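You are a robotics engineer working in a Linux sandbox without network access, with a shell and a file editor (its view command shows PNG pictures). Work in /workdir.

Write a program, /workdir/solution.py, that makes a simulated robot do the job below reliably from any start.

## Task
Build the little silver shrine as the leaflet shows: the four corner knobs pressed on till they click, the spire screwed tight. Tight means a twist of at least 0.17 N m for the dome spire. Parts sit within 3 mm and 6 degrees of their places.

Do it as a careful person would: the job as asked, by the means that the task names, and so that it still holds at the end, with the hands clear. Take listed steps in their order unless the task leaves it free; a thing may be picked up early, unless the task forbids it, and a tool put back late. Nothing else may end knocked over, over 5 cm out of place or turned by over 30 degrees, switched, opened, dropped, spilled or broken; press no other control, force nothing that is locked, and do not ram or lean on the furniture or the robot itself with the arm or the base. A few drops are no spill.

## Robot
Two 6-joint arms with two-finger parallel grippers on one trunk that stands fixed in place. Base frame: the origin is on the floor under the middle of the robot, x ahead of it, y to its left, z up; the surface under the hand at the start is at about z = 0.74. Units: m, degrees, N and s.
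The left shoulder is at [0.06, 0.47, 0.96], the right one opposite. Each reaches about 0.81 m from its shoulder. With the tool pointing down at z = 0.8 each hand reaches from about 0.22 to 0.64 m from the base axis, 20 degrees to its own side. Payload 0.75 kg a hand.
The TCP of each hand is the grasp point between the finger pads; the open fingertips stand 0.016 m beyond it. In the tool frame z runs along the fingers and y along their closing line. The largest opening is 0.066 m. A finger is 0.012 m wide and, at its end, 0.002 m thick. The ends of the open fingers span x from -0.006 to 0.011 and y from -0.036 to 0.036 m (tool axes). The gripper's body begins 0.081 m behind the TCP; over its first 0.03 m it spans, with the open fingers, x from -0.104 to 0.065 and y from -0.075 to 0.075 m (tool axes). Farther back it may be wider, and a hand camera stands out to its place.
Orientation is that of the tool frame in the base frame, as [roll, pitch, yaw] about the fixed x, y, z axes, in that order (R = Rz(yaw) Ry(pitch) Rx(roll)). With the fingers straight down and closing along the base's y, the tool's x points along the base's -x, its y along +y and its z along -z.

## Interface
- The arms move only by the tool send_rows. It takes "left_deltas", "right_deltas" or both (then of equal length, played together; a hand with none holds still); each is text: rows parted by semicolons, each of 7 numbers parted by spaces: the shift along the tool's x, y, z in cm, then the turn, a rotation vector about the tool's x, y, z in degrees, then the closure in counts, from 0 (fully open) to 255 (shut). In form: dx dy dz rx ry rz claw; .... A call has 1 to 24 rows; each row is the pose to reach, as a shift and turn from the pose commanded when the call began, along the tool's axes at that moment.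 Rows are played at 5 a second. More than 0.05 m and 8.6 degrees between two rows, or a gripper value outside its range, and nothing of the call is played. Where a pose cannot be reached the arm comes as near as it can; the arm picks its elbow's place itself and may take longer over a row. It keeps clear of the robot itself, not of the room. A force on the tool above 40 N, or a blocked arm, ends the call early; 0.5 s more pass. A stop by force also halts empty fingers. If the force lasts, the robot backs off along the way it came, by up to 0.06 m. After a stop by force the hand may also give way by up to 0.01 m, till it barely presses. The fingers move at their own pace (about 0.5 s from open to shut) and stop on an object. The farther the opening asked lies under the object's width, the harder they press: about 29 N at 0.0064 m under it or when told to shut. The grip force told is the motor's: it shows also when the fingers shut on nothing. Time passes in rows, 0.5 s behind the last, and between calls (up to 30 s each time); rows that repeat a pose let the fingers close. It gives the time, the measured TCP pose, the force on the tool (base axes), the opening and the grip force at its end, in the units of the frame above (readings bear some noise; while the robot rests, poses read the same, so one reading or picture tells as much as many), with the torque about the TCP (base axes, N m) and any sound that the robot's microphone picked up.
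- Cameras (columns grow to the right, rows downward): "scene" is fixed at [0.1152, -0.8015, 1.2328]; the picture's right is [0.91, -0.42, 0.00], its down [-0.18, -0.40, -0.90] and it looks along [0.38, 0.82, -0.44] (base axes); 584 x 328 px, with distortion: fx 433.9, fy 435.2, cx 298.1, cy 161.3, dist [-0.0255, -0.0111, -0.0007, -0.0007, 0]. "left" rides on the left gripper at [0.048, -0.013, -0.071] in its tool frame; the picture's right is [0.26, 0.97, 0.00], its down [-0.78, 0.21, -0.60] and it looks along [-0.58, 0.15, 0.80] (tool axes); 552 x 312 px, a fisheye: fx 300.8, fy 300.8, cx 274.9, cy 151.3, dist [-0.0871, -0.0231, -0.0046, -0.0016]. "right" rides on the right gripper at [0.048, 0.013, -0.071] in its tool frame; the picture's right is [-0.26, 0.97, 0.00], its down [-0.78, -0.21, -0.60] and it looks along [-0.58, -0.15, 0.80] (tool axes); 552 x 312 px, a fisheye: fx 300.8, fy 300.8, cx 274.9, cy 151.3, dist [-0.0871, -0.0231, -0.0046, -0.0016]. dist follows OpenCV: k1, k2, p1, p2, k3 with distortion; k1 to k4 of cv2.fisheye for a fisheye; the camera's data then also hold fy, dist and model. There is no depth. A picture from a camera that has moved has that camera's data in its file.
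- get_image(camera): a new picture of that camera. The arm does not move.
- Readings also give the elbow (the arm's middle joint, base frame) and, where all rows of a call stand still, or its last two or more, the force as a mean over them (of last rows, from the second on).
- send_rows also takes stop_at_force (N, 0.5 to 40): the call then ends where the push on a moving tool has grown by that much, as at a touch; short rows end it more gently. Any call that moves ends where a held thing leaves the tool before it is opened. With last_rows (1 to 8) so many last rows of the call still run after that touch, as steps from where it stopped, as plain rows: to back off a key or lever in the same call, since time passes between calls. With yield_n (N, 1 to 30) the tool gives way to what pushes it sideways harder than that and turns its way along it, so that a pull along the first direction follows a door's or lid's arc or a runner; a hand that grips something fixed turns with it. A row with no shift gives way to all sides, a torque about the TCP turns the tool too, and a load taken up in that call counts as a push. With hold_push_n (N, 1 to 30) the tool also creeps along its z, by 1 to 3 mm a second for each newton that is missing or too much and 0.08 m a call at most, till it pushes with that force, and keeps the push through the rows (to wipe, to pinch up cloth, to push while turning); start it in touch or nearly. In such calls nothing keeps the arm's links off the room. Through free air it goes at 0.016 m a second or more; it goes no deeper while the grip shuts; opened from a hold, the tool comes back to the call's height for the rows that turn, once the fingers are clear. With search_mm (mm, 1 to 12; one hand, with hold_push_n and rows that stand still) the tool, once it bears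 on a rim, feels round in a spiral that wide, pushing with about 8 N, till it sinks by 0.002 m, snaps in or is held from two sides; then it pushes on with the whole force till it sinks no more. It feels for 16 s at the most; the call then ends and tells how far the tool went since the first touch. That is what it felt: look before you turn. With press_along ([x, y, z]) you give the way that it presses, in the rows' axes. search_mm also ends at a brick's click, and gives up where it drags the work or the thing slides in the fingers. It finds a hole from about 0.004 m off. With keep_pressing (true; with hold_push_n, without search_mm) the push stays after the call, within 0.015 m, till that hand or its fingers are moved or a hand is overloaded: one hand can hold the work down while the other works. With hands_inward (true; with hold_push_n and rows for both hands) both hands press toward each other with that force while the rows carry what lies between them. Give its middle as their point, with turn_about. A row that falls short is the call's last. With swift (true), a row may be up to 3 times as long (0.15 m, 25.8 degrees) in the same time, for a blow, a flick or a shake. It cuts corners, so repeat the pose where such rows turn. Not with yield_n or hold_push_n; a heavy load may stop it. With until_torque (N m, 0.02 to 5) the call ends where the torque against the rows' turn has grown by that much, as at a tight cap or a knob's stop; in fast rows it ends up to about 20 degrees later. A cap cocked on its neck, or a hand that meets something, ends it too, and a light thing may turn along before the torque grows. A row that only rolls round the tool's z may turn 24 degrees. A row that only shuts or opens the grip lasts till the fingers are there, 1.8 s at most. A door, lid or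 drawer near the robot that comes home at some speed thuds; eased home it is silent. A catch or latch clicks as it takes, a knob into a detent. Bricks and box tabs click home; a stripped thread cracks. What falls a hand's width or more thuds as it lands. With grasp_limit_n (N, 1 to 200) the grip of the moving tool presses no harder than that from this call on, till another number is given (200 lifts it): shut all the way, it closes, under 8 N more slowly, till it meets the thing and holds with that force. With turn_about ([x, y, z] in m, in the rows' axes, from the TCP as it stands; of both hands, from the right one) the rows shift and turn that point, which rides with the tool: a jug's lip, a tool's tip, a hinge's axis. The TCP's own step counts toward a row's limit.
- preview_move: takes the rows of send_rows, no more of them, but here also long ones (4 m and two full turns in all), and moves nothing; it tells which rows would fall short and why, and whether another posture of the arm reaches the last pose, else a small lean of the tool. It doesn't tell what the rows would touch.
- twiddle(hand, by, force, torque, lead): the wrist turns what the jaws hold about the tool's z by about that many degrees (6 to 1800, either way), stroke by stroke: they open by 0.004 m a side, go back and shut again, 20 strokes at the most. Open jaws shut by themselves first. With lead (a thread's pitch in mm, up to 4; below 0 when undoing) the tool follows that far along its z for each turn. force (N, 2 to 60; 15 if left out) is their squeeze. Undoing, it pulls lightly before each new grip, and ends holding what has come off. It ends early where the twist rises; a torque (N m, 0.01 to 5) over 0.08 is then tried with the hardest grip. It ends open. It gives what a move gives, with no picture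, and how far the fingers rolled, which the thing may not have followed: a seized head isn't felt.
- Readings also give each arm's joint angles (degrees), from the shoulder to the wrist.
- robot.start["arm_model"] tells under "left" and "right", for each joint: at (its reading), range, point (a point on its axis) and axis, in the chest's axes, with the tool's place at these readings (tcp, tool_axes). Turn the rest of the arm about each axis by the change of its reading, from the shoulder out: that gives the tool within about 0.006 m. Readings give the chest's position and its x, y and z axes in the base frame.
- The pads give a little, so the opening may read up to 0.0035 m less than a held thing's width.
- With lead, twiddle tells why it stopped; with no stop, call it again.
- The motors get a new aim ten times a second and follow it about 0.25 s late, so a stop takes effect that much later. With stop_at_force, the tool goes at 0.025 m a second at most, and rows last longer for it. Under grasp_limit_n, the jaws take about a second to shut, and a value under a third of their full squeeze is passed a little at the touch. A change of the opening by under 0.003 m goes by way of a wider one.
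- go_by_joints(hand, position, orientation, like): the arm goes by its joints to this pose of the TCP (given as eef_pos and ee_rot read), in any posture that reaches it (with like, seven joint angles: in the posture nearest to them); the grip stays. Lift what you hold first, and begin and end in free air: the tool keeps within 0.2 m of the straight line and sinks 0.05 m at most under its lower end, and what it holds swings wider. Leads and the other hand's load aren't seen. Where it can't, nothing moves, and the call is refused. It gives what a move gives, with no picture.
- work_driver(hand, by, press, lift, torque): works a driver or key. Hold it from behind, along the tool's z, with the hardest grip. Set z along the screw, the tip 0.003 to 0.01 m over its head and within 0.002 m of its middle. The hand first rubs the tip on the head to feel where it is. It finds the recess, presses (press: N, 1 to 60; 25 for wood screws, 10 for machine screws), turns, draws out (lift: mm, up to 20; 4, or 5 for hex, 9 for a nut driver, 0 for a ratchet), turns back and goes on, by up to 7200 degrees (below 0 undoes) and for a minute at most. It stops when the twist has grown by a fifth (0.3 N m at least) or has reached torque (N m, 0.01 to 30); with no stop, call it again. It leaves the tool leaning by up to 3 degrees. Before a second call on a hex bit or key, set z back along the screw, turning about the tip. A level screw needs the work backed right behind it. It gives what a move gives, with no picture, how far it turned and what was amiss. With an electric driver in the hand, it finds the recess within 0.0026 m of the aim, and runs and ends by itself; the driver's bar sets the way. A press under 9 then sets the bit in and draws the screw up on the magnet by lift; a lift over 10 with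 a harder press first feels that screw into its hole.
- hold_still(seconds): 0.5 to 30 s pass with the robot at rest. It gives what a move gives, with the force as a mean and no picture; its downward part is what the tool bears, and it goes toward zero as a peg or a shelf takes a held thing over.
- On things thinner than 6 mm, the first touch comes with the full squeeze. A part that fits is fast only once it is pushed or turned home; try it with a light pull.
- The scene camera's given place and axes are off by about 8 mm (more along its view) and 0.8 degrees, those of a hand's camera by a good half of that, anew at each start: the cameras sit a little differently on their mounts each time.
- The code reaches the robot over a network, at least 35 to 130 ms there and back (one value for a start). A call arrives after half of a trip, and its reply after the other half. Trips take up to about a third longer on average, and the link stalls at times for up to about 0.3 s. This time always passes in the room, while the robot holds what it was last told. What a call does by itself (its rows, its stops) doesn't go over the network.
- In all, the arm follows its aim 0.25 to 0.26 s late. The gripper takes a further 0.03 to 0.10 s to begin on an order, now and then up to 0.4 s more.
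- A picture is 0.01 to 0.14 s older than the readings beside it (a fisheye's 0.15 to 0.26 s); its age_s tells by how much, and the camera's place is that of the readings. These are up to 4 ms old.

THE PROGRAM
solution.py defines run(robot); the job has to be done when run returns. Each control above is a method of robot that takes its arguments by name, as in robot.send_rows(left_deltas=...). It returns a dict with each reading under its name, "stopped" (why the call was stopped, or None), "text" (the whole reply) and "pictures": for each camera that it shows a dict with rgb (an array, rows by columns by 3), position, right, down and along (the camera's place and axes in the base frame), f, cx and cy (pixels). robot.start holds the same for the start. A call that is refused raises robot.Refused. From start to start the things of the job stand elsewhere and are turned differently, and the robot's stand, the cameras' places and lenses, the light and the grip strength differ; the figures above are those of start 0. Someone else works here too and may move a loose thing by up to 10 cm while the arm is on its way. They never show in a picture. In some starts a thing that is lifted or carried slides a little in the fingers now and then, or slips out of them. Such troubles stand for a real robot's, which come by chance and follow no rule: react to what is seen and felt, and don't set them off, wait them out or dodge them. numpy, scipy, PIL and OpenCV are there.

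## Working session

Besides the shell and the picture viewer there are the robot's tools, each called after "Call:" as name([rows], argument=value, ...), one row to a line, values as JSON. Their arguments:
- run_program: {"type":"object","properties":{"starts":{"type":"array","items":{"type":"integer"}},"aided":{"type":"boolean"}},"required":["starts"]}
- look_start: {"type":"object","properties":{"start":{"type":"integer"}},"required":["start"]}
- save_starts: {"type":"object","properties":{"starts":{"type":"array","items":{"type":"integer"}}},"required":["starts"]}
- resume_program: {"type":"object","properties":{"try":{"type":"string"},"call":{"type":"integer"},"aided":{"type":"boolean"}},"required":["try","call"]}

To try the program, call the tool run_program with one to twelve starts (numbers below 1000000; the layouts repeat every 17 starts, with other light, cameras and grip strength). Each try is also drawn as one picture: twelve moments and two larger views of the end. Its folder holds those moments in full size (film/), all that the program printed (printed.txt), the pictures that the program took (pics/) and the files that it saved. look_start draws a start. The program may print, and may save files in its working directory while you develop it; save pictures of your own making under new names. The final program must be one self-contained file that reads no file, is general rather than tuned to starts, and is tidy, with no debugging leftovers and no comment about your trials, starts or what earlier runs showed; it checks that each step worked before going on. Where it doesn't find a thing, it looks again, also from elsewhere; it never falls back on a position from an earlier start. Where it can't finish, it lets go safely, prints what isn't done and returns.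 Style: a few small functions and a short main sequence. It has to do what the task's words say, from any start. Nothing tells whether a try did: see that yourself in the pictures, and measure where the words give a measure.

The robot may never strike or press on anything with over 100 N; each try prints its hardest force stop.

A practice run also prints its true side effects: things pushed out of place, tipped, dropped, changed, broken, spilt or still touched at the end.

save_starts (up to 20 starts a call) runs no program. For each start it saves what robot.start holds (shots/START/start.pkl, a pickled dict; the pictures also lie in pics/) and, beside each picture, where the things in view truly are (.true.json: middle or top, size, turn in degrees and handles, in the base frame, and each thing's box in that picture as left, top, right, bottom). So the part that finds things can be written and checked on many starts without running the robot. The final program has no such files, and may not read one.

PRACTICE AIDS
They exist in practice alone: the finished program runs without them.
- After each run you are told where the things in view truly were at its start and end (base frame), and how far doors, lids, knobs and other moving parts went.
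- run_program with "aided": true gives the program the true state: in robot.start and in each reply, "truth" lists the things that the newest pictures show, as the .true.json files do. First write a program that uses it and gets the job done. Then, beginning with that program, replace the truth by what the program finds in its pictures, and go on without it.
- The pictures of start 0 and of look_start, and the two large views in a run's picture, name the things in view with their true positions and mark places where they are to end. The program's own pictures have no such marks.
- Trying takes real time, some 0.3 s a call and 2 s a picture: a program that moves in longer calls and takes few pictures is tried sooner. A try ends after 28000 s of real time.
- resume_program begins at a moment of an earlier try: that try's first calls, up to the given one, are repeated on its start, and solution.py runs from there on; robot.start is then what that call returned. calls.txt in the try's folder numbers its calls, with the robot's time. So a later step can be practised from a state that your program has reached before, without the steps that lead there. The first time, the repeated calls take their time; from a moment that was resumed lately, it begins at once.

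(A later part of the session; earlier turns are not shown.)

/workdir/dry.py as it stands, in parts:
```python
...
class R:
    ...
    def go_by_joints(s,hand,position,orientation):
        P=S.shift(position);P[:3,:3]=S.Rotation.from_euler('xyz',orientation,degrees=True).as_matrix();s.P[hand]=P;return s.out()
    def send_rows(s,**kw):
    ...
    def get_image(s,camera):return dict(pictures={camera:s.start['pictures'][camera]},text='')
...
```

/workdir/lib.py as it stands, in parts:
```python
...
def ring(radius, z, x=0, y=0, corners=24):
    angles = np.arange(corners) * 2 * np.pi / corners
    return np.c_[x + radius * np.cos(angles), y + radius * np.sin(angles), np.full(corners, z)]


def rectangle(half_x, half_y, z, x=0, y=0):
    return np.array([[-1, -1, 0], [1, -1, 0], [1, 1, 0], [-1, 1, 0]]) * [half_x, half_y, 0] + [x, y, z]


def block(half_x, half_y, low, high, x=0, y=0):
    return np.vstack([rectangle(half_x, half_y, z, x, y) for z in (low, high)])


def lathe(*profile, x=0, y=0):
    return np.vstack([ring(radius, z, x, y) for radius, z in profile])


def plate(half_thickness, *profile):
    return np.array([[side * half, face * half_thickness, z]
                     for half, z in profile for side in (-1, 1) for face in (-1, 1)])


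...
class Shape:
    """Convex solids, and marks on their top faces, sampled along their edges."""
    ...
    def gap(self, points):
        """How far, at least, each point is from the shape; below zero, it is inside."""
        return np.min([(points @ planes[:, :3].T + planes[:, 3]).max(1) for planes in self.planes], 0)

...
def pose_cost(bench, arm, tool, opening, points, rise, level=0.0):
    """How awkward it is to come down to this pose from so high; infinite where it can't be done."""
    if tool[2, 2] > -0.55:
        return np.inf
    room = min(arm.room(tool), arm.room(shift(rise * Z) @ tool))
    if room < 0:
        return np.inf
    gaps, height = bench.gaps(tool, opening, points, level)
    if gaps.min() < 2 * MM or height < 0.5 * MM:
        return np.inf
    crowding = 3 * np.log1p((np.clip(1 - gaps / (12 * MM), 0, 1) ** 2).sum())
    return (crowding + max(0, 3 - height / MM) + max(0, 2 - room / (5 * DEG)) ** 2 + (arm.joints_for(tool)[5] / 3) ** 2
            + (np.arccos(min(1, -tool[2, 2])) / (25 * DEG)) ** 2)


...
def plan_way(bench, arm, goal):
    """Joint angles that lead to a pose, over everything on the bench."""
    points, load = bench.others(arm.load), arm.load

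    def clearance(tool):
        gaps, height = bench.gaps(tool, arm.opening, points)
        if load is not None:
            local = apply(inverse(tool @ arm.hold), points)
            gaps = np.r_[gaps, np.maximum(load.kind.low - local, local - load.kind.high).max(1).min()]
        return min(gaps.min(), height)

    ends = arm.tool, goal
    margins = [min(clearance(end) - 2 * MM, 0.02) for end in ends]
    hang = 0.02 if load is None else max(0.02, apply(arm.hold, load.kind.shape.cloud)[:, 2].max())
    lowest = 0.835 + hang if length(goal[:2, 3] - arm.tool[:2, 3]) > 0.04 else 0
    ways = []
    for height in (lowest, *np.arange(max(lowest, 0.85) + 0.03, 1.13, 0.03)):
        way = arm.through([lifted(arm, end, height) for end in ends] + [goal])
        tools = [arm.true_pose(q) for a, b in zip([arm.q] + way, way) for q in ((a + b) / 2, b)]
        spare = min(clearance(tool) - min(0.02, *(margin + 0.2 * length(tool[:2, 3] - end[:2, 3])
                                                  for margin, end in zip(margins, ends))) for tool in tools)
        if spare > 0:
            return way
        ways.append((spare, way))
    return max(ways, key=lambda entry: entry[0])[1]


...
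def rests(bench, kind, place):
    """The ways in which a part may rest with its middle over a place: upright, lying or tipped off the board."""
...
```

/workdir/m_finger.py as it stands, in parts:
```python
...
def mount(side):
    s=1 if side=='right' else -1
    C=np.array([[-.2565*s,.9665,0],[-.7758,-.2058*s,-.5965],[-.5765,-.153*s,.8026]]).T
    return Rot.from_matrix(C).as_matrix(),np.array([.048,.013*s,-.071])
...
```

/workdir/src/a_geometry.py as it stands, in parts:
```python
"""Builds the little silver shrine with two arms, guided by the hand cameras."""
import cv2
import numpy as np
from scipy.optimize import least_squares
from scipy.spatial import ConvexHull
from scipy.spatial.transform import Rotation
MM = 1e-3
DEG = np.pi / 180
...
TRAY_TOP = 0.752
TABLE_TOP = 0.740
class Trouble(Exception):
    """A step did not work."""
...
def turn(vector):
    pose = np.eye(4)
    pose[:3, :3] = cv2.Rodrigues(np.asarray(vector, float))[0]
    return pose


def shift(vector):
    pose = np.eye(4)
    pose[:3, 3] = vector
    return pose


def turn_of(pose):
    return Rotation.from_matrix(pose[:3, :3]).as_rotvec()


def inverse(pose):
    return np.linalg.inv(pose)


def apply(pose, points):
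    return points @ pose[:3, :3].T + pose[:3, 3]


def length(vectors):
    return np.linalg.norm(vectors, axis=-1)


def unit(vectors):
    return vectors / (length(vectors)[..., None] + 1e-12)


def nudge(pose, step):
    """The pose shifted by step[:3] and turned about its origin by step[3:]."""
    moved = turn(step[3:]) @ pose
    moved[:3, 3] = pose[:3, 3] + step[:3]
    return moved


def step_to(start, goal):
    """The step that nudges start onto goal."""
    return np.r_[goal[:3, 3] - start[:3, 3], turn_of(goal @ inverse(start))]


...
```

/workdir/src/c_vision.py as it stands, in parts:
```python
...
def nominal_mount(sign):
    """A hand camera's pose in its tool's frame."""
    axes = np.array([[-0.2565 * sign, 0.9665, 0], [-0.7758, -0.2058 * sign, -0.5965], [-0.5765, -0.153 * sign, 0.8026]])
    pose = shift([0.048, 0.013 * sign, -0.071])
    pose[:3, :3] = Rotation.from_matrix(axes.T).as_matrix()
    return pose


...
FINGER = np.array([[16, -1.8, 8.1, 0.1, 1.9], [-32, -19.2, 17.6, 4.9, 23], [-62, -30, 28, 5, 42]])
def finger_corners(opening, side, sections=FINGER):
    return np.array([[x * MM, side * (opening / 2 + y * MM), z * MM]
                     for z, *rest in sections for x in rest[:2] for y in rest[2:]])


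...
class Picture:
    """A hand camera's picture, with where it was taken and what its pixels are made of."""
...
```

```bash
cd /workdir; cp -r src src_ctx4; cat > src/d_arm.py <<'E'


# -------------------------------------------------------------------- arms

UPPER_ARM, ELBOW_OFFSET, FOREARM, HAND = 0.3059, 11.31 * DEG, 0.300, 0.1997
JOINT_RANGE = np.array([[-165, -100, 34, -165, 12, -168], [165, 67, 152, 165, 122, 168]]) * DEG
JOINT_STIFFNESS = np.array([200, 200, 200, 40, 40, 40])
SHOULDER, ROLL = np.eye(6)[[1, 5]]
FULL_OPENING = 0.0661


class Arm:
    """One arm. Its poses are true ones: the readings put right by the joints' offsets.

    While it holds a part (load), hold is the part's pose in the tool's frame.
    """

    def __init__(self, robot, side):
        self.robot, self.side = robot, side
        self.sign = 1 if side == "right" else -1
        self.shoulder = np.add(robot.start["arm_model"][side]["point"][1], robot.start["chest position"])
        self.offsets = 1.0 * DEG * SHOULDER
        self.base_error = np.zeros(3)
        self.mount = nominal_mount(self.sign)
        self.claw, self.sounds = 0, ""
        self.aim = self.load = self.hold = self.grasp = None
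        self.note(robot.start)

    def forward(self, q):
        elbow = UPPER_ARM * np.array([np.sin(q[1] + ELBOW_OFFSET), 0, np.cos(q[1] + ELBOW_OFFSET)])
        return (shift(self.shoulder) @ turn(q[0] * Z) @ shift(elbow) @ turn((q[1] + q[2]) * Y)
                @ shift(FOREARM * Z) @ turn(q[3] * Z) @ turn(q[4] * Y) @ turn(q[5] * Z) @ shift(HAND * Z))

    def backward(self, pose):
        wrist = pose[:3, 3] - HAND * pose[:3, 2] - self.shoulder
        cosine = (wrist @ wrist - UPPER_ARM ** 2 - FOREARM ** 2) / (2 * UPPER_ARM * FOREARM)
        bend = np.arccos(np.clip(cosine, -1, 1))
        swing = np.arctan2(wrist[1], wrist[0])
        upper = (np.arctan2(length(wrist[:2]), wrist[2])
                 - np.arctan2(FOREARM * np.sin(bend), UPPER_ARM + FOREARM * np.cos(bend)))
        rest = (turn(swing * Z) @ turn((upper + bend) * Y)).T @ pose
        return np.array([swing, upper - ELBOW_OFFSET, bend + ELBOW_OFFSET, np.arctan2(rest[1, 2], rest[0, 2]),
                         np.arccos(np.clip(rest[2, 2], -1, 1)), np.arctan2(rest[2, 1], -rest[2, 0])])

    def true_pose(self, q):
        return shift(self.base_error) @ self.forward(q + self.offsets)

    def joints_for(self, pose):
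        return self.backward(shift(-self.base_error) @ pose) - self.offsets

    @property
    def tool(self):
        return self.true_pose(self.q)

    def jacobian(self, q, point=0 * Z):
        """How a point of the tool moves with each joint."""
        places = np.array([apply(self.true_pose(q + 1e-4 * step), point) for step in np.eye(7, 6)])
        return (places[:6] - places[6]).T / 1e-4

    def room(self, pose):
        """How far the nearest joint is from its limit at this pose; below zero, it is out of reach."""
        q = self.joints_for(pose)
        return min((q - JOINT_RANGE[0]).min(), (JOINT_RANGE[1] - q).min())

    def within_reach(self, pose):
        """The pose drawn toward the shoulder, or from it, as far as the arm needs."""
        inward = unit((self.shoulder - pose[:3, 3]) * [1, 1, 0])
        steps = sorted(np.arange(-0.1, 0.2, 0.005), key=abs)
        return max((shift(inward * step) @ pose for step in steps), key=lambda drawn: min(self.room(drawn), 0))

    def distance(self, points):
        return length(points[..., :2] - self.shoulder[:2])

    def bearing(self, point):
        """The compass direction from the shoulder to a point."""
        return np.arctan2(point[1] - self.shoulder[1], point[0] - self.shoulder[0])

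    def viewing(self, point, orientation, distance):
        """The tool's pose from which the point shows at that distance, just above the fingertips."""
        sight = self.mount[:3, 3] + distance * unit(np.array([-0.42, -0.11 * self.sign, 0.9]))
        return shift(point) @ orientation @ shift(-sight)

    def bands(self, q):
        """How far each joint sags past its aim, and how far friction lets it rest on either side of that."""
        lever = -self.jacobian(q)[2]
        shoulder = 0.35 + 3.4 * lever[1] - 1.9 * lever[2]
        return (np.array([0, shoulder, 0.38, 2.3 * lever[3], 2.3 * lever[4], 0]) * DEG,
                np.array([0.1, 0.82 * shoulder, 0.38, 0.15, 0.2, 0.15]) * DEG)

    def note(self, reply):
        pose = shift(reply[self.side + "_eef_pos"])
        pose[:3, :3] = Rotation.from_euler("xyz", reply[self.side + "_ee_rot"], degrees=True).as_matrix()
        self.q = self.backward(pose)
        self.opening = reply[self.side + "_gripper_width"]
        self.sounds += f" {reply.get('heard') or ''}"
        if self.load:
            self.load.pose = self.tool @ self.hold
        return reply

    def take_aim(self):
        """Gives the motors an absolute aim, as rows count from an aim that a stop leaves unknown."""
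        aim = self.leaning(0)
        pose = self.forward(aim)
        angles = Rotation.from_matrix(pose[:3, :3]).as_euler("xyz", degrees=True)
        self.note(self.robot.go_by_joints(hand=self.side, position=pose[:3, 3].tolist(), orientation=angles.tolist()))
        self.aim = aim

    def send(self, aims, **options):
        """Plays motor aims as rows, and tells why the call was stopped, if it was."""
        if self.aim is None:
            self.take_aim()
        origin = inverse(self.forward(self.aim))
        steps = [origin @ self.forward(q) for q in aims]
        rows = [" ".join(f"{value:.4f}" for value in (*step[:3, 3] * 100, *turn_of(step) / DEG)) for step in steps]
        text = ";".join(f"{row} {self.claw}" for row in rows)
        reply = self.note(self.robot.send_rows(**{self.side + "_deltas": text}, **options))
        stopped = reply["stopped"] or ("out of reach" if "out of reach" in reply["text"] else None)
        self.aim = None if stopped else aims[-1]
        return stopped

    def play(self, aims):
        for first in range(0, len(aims), 24):
            stopped = self.send(aims[first:first + 24])
            if stopped:
                raise Trouble(f"the {self.side} arm was stopped: {stopped}")

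    def follow(self, path, steady=True):
        """Moves through joint angles, aiming beyond them by what sag and friction hold back.

        With steady, the shoulder and the elbow are left in the middle of their friction, where they do not creep.
        """
        if self.aim is None:
            self.take_aim()
        aims, lag = [self.aim], self.q - self.aim
        for before, q in zip([self.q] + path, path):
            way, (sag, friction) = np.sign(q - before), self.bands(q)
            needed = sag - way * friction
            short = (way * (lag - needed) > 0) | (abs(q - self.q) > 1.5 * DEG)
            lag = np.where((abs(q - before) > 0.03 * DEG) & short, needed, lag)
            step = step_to(self.forward(aims[-1]), self.forward(q - lag))
            pieces = int(max(length(step[:3]) / 0.046, length(step[3:]) / (8 * DEG))) + 1
            aims += list(np.linspace(aims[-1], q - lag, pieces + 1)[1:])
        lag[1:3] = sag[1:3]
        self.play(aims[1:] + aims[-1:] + [aims[-1], path[-1] - lag] * steady)

    def through(self, poses):
        """Joint angles, a row apart, that lead from pose to pose."""
        path = [self.q]
        for q in map(self.joints_for, poses):
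            tools = [self.forward(angles) for angles in np.linspace(path[-1], q, 9)]
            steps = np.array([step_to(a, b) for a, b in zip(tools, tools[1:])])
            count = 8 * max(length(steps[:, :3]).max() / 0.04, length(steps[:, 3:]).max() / (7.5 * DEG))
            path += list(np.linspace(path[-1], q, int(count + 0.99) + 1)[1:])
        return path[1:] or [q]

    def slide(self, *goals, pace=0.012, steady=True):
        """Goes from pose to pose on straight lines, by pace a row."""
        path = []
        for start, goal in zip((self.tool,) + goals, goals):
            step = step_to(start, goal)
            count = int(max(length(step[:3]) / pace, length(step[3:]) / (6 * DEG))) + 1
            path += [self.joints_for(nudge(start, step * k / count)) for k in range(1, count + 1)]
        self.follow(path, steady)

    def line_up(self, goal, point, tolerance):
        """Turns the wrist till the shoulder alone can lower a point of the tool onto its place at the goal."""
        def miss(change):
            tool = self.true_pose(self.q + np.r_[0, change[0], 0, change[1:]])
            return np.r_[(apply(tool, point) - apply(goal, point)) / (0.2 * MM),
                         turn_of(tool @ inverse(goal)) / [2 * DEG, 2 * DEG, 0.4 * DEG]]

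        for _ in range(8):
            change = np.r_[0, 0, 0, least_squares(miss, np.zeros(4)).x[1:]]
            effect = abs(change) * np.maximum(length(self.jacobian(self.q, point).T), 0.04)
            if effect.max() < tolerance:
                break
            self.follow([self.q + change * (effect > 0.7 * tolerance)], steady=False)

    def dip(self, height, point):
        """Lowers a point of the tool to a height by the shoulder alone, so that a touch moves no other joint."""
        drop = apply(self.tool, point)[2] - height
        if drop > 0.5 * MM:
            angles = np.linspace(0, drop / -self.jacobian(self.q, point)[2, 1], int(drop / (3 * MM)) + 2)[1:]
            self.follow([self.q + angle * SHOULDER for angle in angles], steady=False)

    def leaning(self, force, point=0 * Z):
        """The aim at which a point of the tool presses down with about this force, and no joint is driven aside."""
        sag, friction = self.bands(self.q)
        torque = -force * self.jacobian(self.q, point)[2]
        return self.q - sag + torque / JOINT_STIFFNESS + (force > 0) * friction * SHOULDER

    def lean(self, force, point=0 * Z, rows=3):
        aim = self.leaning(force, point)
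        self.play(list(np.linspace(aim if self.aim is None else self.aim, aim, rows)[1:]) + [aim])

    def stir(self, point, radius):
        """Presses a point of the tool down lightly and urges it round a circle by the wrist."""
        aim, wrist = self.leaning(3.5, point), np.linalg.pinv(self.jacobian(self.q, point)[:2, 3:5])
        circle = [wrist @ (radius * np.array([np.cos(angle), np.sin(angle)])) for angle in np.arange(11) * 40 * DEG]
        self.play([aim + np.r_[0, 0, 0, turns, 0] for turns in circle] + [aim])

    def preset(self, opening):
        """Sets the opening that the fingers take during the next move."""
        self.claw = int(np.clip(round(255 * (1 - opening / FULL_OPENING)), 0, 255))

    def set_opening(self, opening):
        if self.aim is None:
            self.take_aim()
        self.preset(opening)
        self.play([self.aim] * 3)

    def look(self):
        return Picture(self.robot.get_image(camera=self.side)["pictures"][self.side], self)
E
cat > src/e_parts.py <<'E'


# ------------------------------------------------------------------- parts
# Each part's frame stands on the middle of its foot. The plinth's steps are at its -y side.

class Kind:
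    """A kind of part (mm and degrees).

    places: where it goes on the plinth (x, y, z, yaw), and depth: how far it goes in or over there.
    waist: the height of its bulk. grip: the pads' height on it and its width there.
    lean: how far the hand may lean while fitting it. lying: the tilt at which it lies when tipped over.
    """

    def __init__(self, name, shape, places=(), depth=0, waist=0, grip=(0, 0), lean=31, lying=0, round=True, holder=None):
        self.name, self.shape, self.round, self.holder = name, shape, round, holder
        self.places = [shift(np.array(place[:3]) * MM) @ turn(place[3] * DEG * Z) for place in places]
        self.depth, self.waist, self.grip_height, self.width = np.array([depth, waist, *grip]) * MM
        self.lean, self.lying = lean * DEG, lying * DEG
        self.low, self.high = shape.points.min(0), shape.points.max(0)
        self.flat = self.high[1] < 3 * MM
        self.showing = shape.solids[1:] if holder else shape.solids


def slot_holder(half):
    marks = [rectangle(half + 0.8, 2.45, 13), rectangle(half + 7, 8.5, 13)]
    return Kind("slot holder", Shape("wood", [block(half + 7, 8.5, 0, 13)], marks), round=False)


CORNERS = [(x, y) for y in (37, -37) for x in (-47, 47)]
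RING_HOLDER = Kind("ring holder", Shape("wood", [lathe((13, 0), (13, 13))], [ring(6, 13), ring(13, 13)]))

PLINTH = Kind("plinth", Shape(
    "silver",
    [block(70, 60, 0, 7), block(60, 50, 7, 21), block(66, 56, 21, 24.5), block(21.9, 14, 0, 9.3, y=-64),
     block(21.9, 8.4, 9.3, 17.5, y=-58.4), lathe((2.85, 24.5), (2.85, 33.8), y=-4), block(23.3, 5, 24.5, 38, y=40)]
    + [block(5.1, 16.3, 24.5, 38, x=x) for x in (-50, 50)]
    + [lathe((10.3, 24.5), (10.3, 38), x=x, y=y) for x, y in CORNERS],
    [rectangle(20.8, 2.45, 38, y=40)] + [rectangle(2.45, 13.8, 38, x=x) for x in (-50, 50)]
    + [ring(6, 38, x, y) for x, y in CORNERS], spacing=2.5, creases=True),
    [(0, 0, 0, 0)], waist=15, round=False)

CENTRE_PIN = Kind("centre pin", Shape("silver", [lathe((2.85, 0), (2.85, 9.3))]), [(0, -4, 24.5, 0)], grip=(8.5, 5.7))

SEAT = Kind("lotus seat", Shape(
    "gold", [lathe((20.6, 0), (20.6, 3.5), (17.5, 6)), lathe((17.5, 6), (21.2, 15), (21.2, 17.9), (17.4, 19.2))],
    [ring(17.4, 19.2)], spacing=2),
    [(0, -4, 24.5, 0)], depth=9.3, waist=10, grip=(12, 41.5), lean=43)

PANEL = Kind("arched panel", Shape(
    "gold", [plate(1.8, (20, 0), (20, 13)), plate(1.8, (29, 13), (29, 53.7), (22.3, 71.7), (0, 87))], spacing=2),
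    [(0, 40, 25, 0)], depth=13, waist=35, grip=(52, 3.6), lean=54, round=False, holder=slot_holder(20))

RAILING = Kind("side railing", Shape(
    "gold", [plate(1.7, (13, 0), (13, 13)), plate(1.7, (22, 13), (22, 36), (0, 45.3))]),
    [(x, 0, 25, 90) for x in (-50, 50)], depth=13, waist=25, grip=(27, 3.4), lean=54, round=False, holder=slot_holder(13))

PILLAR = Kind("pillar", Shape(
    "silver", [lathe((5.1, 0), (5.1, 13)), lathe((9.7, 13), (9.7, 15.1), (7.4, 17.1)), lathe((7.4, 15), (7.4, 90.4)),
               lathe((7.4, 90.4), (9.9, 94.5), (9.9, 99)), lathe((3, 99), (3, 111.2), (1.2, 114.1))], [ring(9.9, 99)]),
    [(x, y, 25, 0) for x, y in CORNERS], depth=13, waist=60, grip=(76, 15.5), holder=RING_HOLDER)

ROOF = Kind("roof", Shape(
    "silver", [block(66.4, 56.3, 0, 4.6), lathe((25.3, 4.6), (25.3, 20)), lathe((2.9, 20), (2.9, 69))],
    [ring(4.1, 4.6, x, y) for x, y in CORNERS] + [ring(25.3, 20)], spacing=2.5),
    [(0, 0, 124, 0)], depth=15, waist=4, grip=(14.5, 51), round=False)

KNOB = Kind("corner knob", Shape(
    "gold", [lathe((8.1, 0), (8.1, 11.2), (4.7, 15.1)), lathe((4.7, 15.1), (6.2, 18.5), (1.1, 27))], spacing=1),
    [(x, y, 129, 0) for x, y in CORNERS], depth=10, waist=9, grip=(10, 16), lean=24, lying=86)

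DOME = Kind("dome", Shape(
    "silver", [lathe((24.5, 0), (28.7, 6.3), (28.4, 17.7), (21.6, 27), (11.8, 35)), lathe((11.8, 35), (11.3, 38.1))],
    [ring(11.3, 38.1), ring(3.6, 38.1)], spacing=2),
    [(0, 0, 144, 0)], depth=49, waist=14, grip=(11, 57))

SPIRE = Kind("spire", Shape(
    "gold", [lathe((12.8, 0), (12.8, 12.9), (6.6, 14.9)), lathe((6.6, 14.9), (10.9, 24.5), (1, 50.1))]),
    [(0, 0, 186, 0)], depth=7, waist=14, grip=(10, 25), lying=98)

LEAFLET = [SEAT, PANEL, RAILING, PILLAR, ROOF, KNOB, DOME, SPIRE]
LARGEST_FIRST = [PLINTH, ROOF, PILLAR, DOME, PANEL, SEAT, RAILING, SPIRE, KNOB]


class Part:
    """One part where it is believed to be. Once it is built in, place is its pose on the plinth."""

    def __init__(self, kind, pose, place=None):
        self.kind, self.pose, self.place = kind, pose, place

    @property
    def at(self):
        return self.pose[:3, 3]

    def cloud(self):
        return apply(self.pose, self.kind.shape.cloud)
E
cat > src/g_bench.py <<'E'


# ------------------------------------------------------------------- bench

HAND_BODY = Shape("dark", [block(30, 75, -115, -81), block(52, 26, -150, -100, x=-52), block(15, 28, -100, -62, x=51),
                           block(38, 38, -235, -115)], spacing=40)
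HAND_FINGER = Shape("dark", [finger_corners(0, 1, pair) / MM for pair in (FINGER[:2], FINGER[1:])]
                    + [block(30, 19, -81, -62, y=24)], spacing=40)
HAND_CORNERS, FINGER_CORNERS = np.vstack(HAND_BODY.solids), np.vstack(HAND_FINGER.solids)
EASEL_SLOPE, BOARD_RIM = 0.5, 0.012
ROBOT_EDGE, ROBOT_MARGIN = np.array([0.15, 0.83]), 0.03


class Bench:
    """What is known of the work place: the arms, the parts, their holders, the board and the easel behind it."""

    def __init__(self, robot):
        self.arms = [Arm(robot, "right"), Arm(robot, "left")]
        self.unparked = list(self.arms)
        self.parts, self.holders = [], []
        self.board = np.array([[0.2, -0.6], [0.7, 0.3]])
        self.easel = np.array([0, 0.6])

    @property
    def plinth(self):
        return self.built(PLINTH)[0]

    @property
    def top(self):
        """The part of the shrine that the next ones are fitted to."""
        return (self.built(ROOF) + [self.plinth])[0]

    @property
    def builder(self):
        return min(self.arms, key=lambda arm: arm.distance(self.plinth.at))

    def built(self, kind=None):
        return [part for part in self.parts if part.place is not None and kind in (None, part.kind)]

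    def loose(self, kind=None):
        return [part for part in self.parts if part.place is None and kind in (None, part.kind)]

    def open_places(self, kind):
        """The places that still wait for a part of this kind, the farthest first."""
        places = [place for place in kind.places if all(length(part.place[:3, 3] - place[:3, 3]) > 0.01
                                                        for part in self.built(kind))]
        return sorted(places, key=lambda place: -self.builder.distance((self.plinth.pose @ place)[:3, 3]))

    def clicked(self):
        """How many knobs have been heard to snap on, and not to pop off again."""
        return sum(arm.sounds.count("snap") - arm.sounds.count("pop") for arm in self.arms)

    def update(self, part, pose):
        """Takes a new pose for a part; the parts of the shrine move as one."""
        part.pose = pose
        for other in self.built() if part.place is not None else ():
            other.pose = pose @ inverse(part.place) @ other.place

    def on_board(self, points, margin=0.0):
        return ((points[..., :2] > self.board[0] - margin) & (points[..., :2] < self.board[1] + margin)).all(-1)

    def ground(self, points, margin=0.0):
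        return np.where(self.on_board(points, margin), TRAY_TOP, TABLE_TOP)

    def dropped(self, kind, pose):
        """The pose at the height at which the part rests."""
        cloud = apply(pose, kind.shape.cloud)
        return shift((self.ground(cloud, -2 * MM) - cloud[:, 2]).max() * Z) @ pose

    def obstacles(self, parts):
        (x0, y0), (x1, y1) = self.board
        corners = np.array([[x0, y0, TRAY_TOP], [x1, y0, TRAY_TOP], [x1, y1, TRAY_TOP], [x0, y1, TRAY_TOP]])
        rim = [np.linspace(a, b, 150) for a, b in zip(corners, np.roll(corners, 1, 0))]
        return np.vstack(rim + [part.cloud() for part in parts + self.holders])

    def others(self, part):
        return self.obstacles([other for other in self.parts if other is not part])

    def screens(self, part):
        """The parts that may hide some of this one."""
        return [(other.kind.shape, other.pose) for other in self.parts + self.holders
                if other is not part and length((other.at - part.at)[:2]) < 0.14]

    def gaps(self, tool, opening, points, level=0.0):
        """How far the hand keeps from the points, the easel and the robot, and how far above the ground it stays."""
        local = apply(inverse(tool), points)
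        local = local[(abs(local - [-0.02, 0, -0.11]) < [0.11, 0.11, 0.15]).all(1)]
        folded = np.c_[local[:, 0], abs(local[:, 1]) - opening / 2, local[:, 2]]
        finger = FINGER_CORNERS + opening / 2 * Y
        corners = apply(tool, np.vstack([finger, finger * [1, -1, 1], HAND_CORNERS]))
        easel = np.polyval(self.easel, corners[:, 1]) + EASEL_SLOPE * (corners[:, 2] - TRAY_TOP) - corners[:, 0]
        robot = length(np.maximum(corners[:, [0, 2]] - ROBOT_EDGE, 0)) - ROBOT_MARGIN
        floor = np.maximum(self.ground(corners, 3 * MM), level)
        unknown = ~self.on_board(corners, 0.02) & (length(corners[:, :2] - tool[:2, 3]) > 0.07) & (corners[:, 0] > 0.44)
        return (np.r_[np.minimum(HAND_BODY.gap(local), HAND_FINGER.gap(folded)), easel - 0.005, robot],
                (corners[:, 2] - np.where(unknown, TABLE_TOP + 0.09, floor)).min())
E
cat > src/h_planning.py <<'E'


# ---------------------------------------------------------------- planning

SPINS = [turn(k * 15 * DEG * Z) for k in range(24)]
LEANS = [0] + [sign * lean * DEG for lean in (8, 16, 24, 31, 37, 43, 48, 54, 62, 76, 90) for sign in (1, -1)]
PAD_X = 2.5 * MM
HOVER = 0.045
RELAY_COST = 12

Move = namedtuple("Move", "cost arm part grasp goal")
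Goal = namedtuple("Goal", "pose cost base", defaults=(0, None))
NO_MOVE = Move(np.inf, None, None, None, None)


class Grasp:
    """A way to hold a part: the tool's pose in the part's frame, and the point between the pads in both frames."""

    def __init__(self, kind, tool, cost=0):
        self.kind, self.tool, self.cost = kind, tool, cost
        self.point = kind.grip_height * Z
        self.pads = apply(inverse(tool), self.point)
        self.wide, self.ajar = (min(kind.width + extra, FULL_OPENING) for extra in (16 * MM, 8 * MM))


def grasps(kind, most_lean):
    """The grasps of a kind, the plainest first, apart from their spin about the part's axis."""
    for lean in (lean for lean in LEANS if abs(lean) <= most_lean):
        for depth in (10, 13.5):
            tool = shift(kind.grip_height * Z) @ turn((np.pi + lean) * Y) @ shift([-PAD_X, 0, -depth * MM])
            yield Grasp(kind, tool, (lean / (16 * DEG)) ** 2 + 2 * (depth > 10))


def backed(tool, distance):
    return tool @ shift(-distance * Z)


def raised(pose, height):
    return shift(height * Z) @ pose


def pose_cost(bench, arm, tool, opening, points, rise, level=0.0):
    """How awkward it is to come down to this pose from so high; infinite where it can't be done."""
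    if tool[2, 2] > -0.55:
        return np.inf
    room = min(arm.room(tool), arm.room(raised(tool, rise)), arm.room(backed(tool, 0.025)))
    if room < 0:
        return np.inf
    gaps, height = bench.gaps(tool, opening, points, level)
    if gaps.min() < 2 * MM or height < 0.5 * MM:
        return np.inf
    crowding = 3 * np.log1p((np.clip(1 - gaps / (12 * MM), 0, 1) ** 2).sum())
    return (crowding + max(0, 3 - height / MM) + max(0, 2 - room / (5 * DEG)) ** 2 + (arm.joints_for(tool)[5] / 3) ** 2
            + (np.arccos(min(1, -tool[2, 2])) / (25 * DEG)) ** 2)


def put_costs(bench, arm, grasp, goal, points):
    """The cost of setting the part down at the goal, for each spin of the grasp; a base should be in view."""
    kind, costs = grasp.kind, np.full(24, np.inf)
    level = apply(goal.pose, kind.shape.cloud)[:, 2].min()
    toward = (goal.base.at - goal.pose[:3, 3]) * [1, 1, 0] / 0.06 if goal.base else 0 * Z
    for spin in range(0, 24, 12 if kind.flat else 1):
        tool = goal.pose @ SPINS[spin] @ grasp.tool
        rise = kind.depth + 0.014 if goal.base else 0.025
        costs[spin] = pose_cost(bench, arm, tool, grasp.ajar, points, rise, level) + 2 * (length(toward) + toward @ tool[:3, 0])
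    return costs


def plan_move(bench, arm, part, goals, points, most_lean=np.pi):
    """The cheapest way for the arm to take the part to one of the goals."""
    best = NO_MOVE
    for grasp in grasps(part.kind, most_lean):
        if grasp.cost + min(goal.cost for goal in goals) >= best.cost:
            continue
        pick = np.full(24, np.inf)
        for spin in range(0, 24, 12 if part.kind.flat else 1):
            pick[spin] = grasp.cost + pose_cost(bench, arm, part.pose @ SPINS[spin] @ grasp.tool, grasp.wide, points, 0.025)
        for goal in goals:
            if goal.cost + pick.min() < best.cost:
                put = put_costs(bench, arm, grasp, goal, points)
                total = goal.cost + pick + (put.min() if part.kind.round else np.minimum(put, np.roll(put, 12)))
                if total.min() < best.cost:
                    best = Move(total.min(), arm, part, Grasp(part.kind, SPINS[total.argmin()] @ grasp.tool), goal)
    return best


def surroundings(bench, part):
    """The obstacles that there will be when this part's turn comes."""
    earlier = LEAFLET[:LEAFLET.index(part.kind)]
    shrine = [Part(kind, bench.plinth.pose @ place) for kind in earlier for place in kind.places]
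    return bench.obstacles(shrine + [other for other in bench.parts if other is not part and other.kind not in earlier])


def plan_fitting(bench, part, points):
    """The cheapest way to take the part straight to a place on the shrine."""
    places = bench.open_places(part.kind)[:1 if part.kind.round else None]
    goals = [Goal(bench.plinth.pose @ place, 0, bench.top) for place in places]
    return plan_move(bench, bench.builder, part, goals, points, part.kind.lean)


def effort(bench, part, points):
    """A measure of what it would take to get the part from where it is onto the shrine."""
    far = 2000 * max(0, bench.builder.distance(part.at) - 0.45)
    if part.pose[2, 2] > 0.5:
        return min(plan_fitting(bench, part, points).cost, 100 + far)
    upright = Goal(bench.dropped(part.kind, shift(part.at)))
    return 1000 + min(5 * plan_move(bench, bench.builder, part, [upright], points).cost, 400 + far)


def free_spots(bench, part, orientations):
    """Some poses on the board with room for the part, which suit the building arm alone or both arms."""
    kind, points = part.kind, bench.others(part)
    tree = cKDTree(points[points[:, 2] > TRAY_TOP + MM, :2])
    margin = min(kind.high[0], 0.03) + 0.015
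    xs, ys = (np.arange(low + margin, high - margin, 0.01) for low, high in bench.board.T)
    spots = np.array([[x, y, TRAY_TOP] for x in xs for y in ys])
    free = np.array([tree.query(spots[:, None, :2] + apply(turned, kind.shape.cloud[::3])[:, :2])[0].min(1)
                     for turned in orientations])
    free[:, tree.query(spots[:, :2])[0] < kind.high[1]] = 0
    near_shrine = np.maximum(0, 0.15 + kind.high[0] - length((spots - bench.plinth.at)[:, :2]))
    costs = (np.where(free > 6 * MM, np.maximum(0, 0.05 - free) / 0.015, np.inf) + near_shrine / 0.02
             + np.maximum(0, 0.31 - spots[:, 0]) / 0.02 + (np.maximum(0, bench.builder.distance(spots) - 0.53) / 0.03) ** 2)
    helper = next(arm for arm in bench.arms if arm is not bench.builder)
    for reach in (np.inf, 0.66, 0.57):
        left = costs + (np.maximum(0, helper.distance(spots) - reach) / 0.015) ** 2
        for _ in range(3):
            turned, spot = np.unravel_index(left.argmin(), left.shape)
            if left.min() < np.inf:
                yield bench.dropped(kind, shift(spots[spot]) @ orientations[turned])
            left[turned, length(spots - spots[spot]) < 0.04] = np.inf


def resting_places(bench, part):
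    """Where a part might be set down for a new grip: in an empty holder, or on the board."""
    kind = part.kind
    if kind.holder:
        return [Goal(holder.pose, 0, holder) for holder in bench.holders if holder.kind is kind.holder
                and all(length(other.at - holder.at) > 0.012 for other in bench.loose(kind))]
    poses = list(free_spots(bench, part, SPINS[:1] if kind.round else SPINS[:12:2]))
    if part.pose[2, 2] < 0.5:
        poses += [bench.dropped(kind, pose @ spin @ turn(kind.lying * Y)) for pose in poses[::4] for spin in SPINS[::3]]
    return [Goal(pose) for pose in poses]


def plan_relay(bench, part):
    """A move that leaves the part handier than it is now, if one is worth while."""
    later, now = surroundings(bench, part), bench.others(part)
    limit = effort(bench, part, later) - RELAY_COST
    if limit < 3:
        return None
    goals = [goal._replace(cost=effort(bench, Part(part.kind, goal.pose), later)) for goal in resting_places(bench, part)]
    goals = sorted((goal for goal in goals if goal.cost < limit), key=lambda goal: goal.cost)
    best = min((plan_move(bench, arm, part, goals, now) for arm in bench.arms if goals),
               key=lambda move: move.cost, default=NO_MOVE)
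    return best if best.cost < limit else None


def next_move(bench, kind):
    """What to do next toward fitting a part of this kind; first, parts that the shrine would hem in are moved off."""
    if kind in (PILLAR, ROOF) and not bench.built(kind):
        for part in bench.loose():
            if part.kind is not kind and length((part.at - bench.plinth.at)[:2]) < 0.14 + part.kind.high[0]:
                relay = plan_relay(bench, part)
                if relay:
                    return relay
    fittings = [plan_fitting(bench, part, bench.others(part)) for part in bench.loose(kind)]
    fittings = sorted((move for move in fittings if move.cost < np.inf), key=lambda move: move.cost)
    if fittings:
        fitting = fittings[-1 if kind.flat else 0]
        return plan_relay(bench, fitting.part) or fitting
    for part in bench.loose(kind):
        relay = plan_relay(bench, part)
        if relay:
            return relay
    raise Trouble(f"no {kind.name} was found within reach")


def plan_way(bench, arm, goal):
    """Joint angles that lead to a pose, over everything on the bench."""
    points, load = bench.others(arm.load), arm.load

    def clearance(tool):
        gaps, height = bench.gaps(tool, arm.opening, points)
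        if load:
            local = apply(inverse(tool @ arm.hold), points)
            gaps = np.r_[gaps, np.maximum(load.kind.low - local, local - load.kind.high).max(1).min()]
        return min(gaps.min(), height)

    ends = arm.tool, goal
    margins = [min(clearance(end) - 2 * MM, 0.02) for end in ends]
    hang = max(0.02, apply(arm.hold, load.kind.shape.cloud)[:, 2].max()) if load else 0.02
    lowest = 0.835 + hang if length(goal[:2, 3] - arm.tool[:2, 3]) > 0.04 else 0
    for share in (1, 0.5, 0):
        for height in (lowest, *np.arange(max(lowest, 0.85) + 0.03, 1.13, 0.03)):
            stops = [arm.within_reach(righted(raised(end, max(0, height - end[2, 3])), share)) for end in ends]
            way = arm.through(stops + [goal])
            tools = (arm.true_pose(q) for a, b in zip([arm.q] + way, way) for q in ((a + b) / 2, b))
            if min(map(arm.room, stops)) > -2 * DEG and all(
                    clearance(tool) > min(0.02, *(margin + 0.2 * length(tool[:2, 3] - end[:2, 3])
                                                  for margin, end in zip(margins, ends))) for tool in tools):
                return way
    raise Trouble(f"the {arm.side} arm has no clear way")
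E
python3 - <<'E'
s=open('/workdir/src/a_geometry.py').read()
s=s.replace("import cv2\n","from collections import namedtuple\n\nimport cv2\n").replace("import ConvexHull","import ConvexHull, cKDTree")
s+='''

def righted(pose, share=0.0):
    """The pose turned about its origin till only that share of its z axis's tilt is left."""
    axis = np.cross(pose[:3, 2], np.sign(pose[2, 2]) * Z)
    return nudge(pose, np.r_[0, 0, 0, (1 - share) * np.arcsin(min(1, length(axis))) * unit(axis)])


def slack(*spreads, about=None, pose=None):
    """How far a pose may be off: three shifts (mm) and three turns (degrees), the turns about a point if one is given."""
    lever = np.eye(6)
    if about is not None:
        lever[:3, 3:] = np.cross(np.eye(3), pose[:3, 3] - about)
    return lever @ np.diag((np.array(spreads) * np.repeat([MM, DEG], 3)) ** 2) @ lever.T
'''
open('/workdir/src/a_geometry.py','w').write(s)
E
python3 - <<'E'
import numpy as np
r=np.array([1,2,3.]);w=np.array([.3,-.2,.5]);print(np.cross(np.eye(3),r).T@w,np.cross(w,r))
E
```

```text
[-1.6 -0.4  0.8] [-1.6 -0.4  0.8]
```

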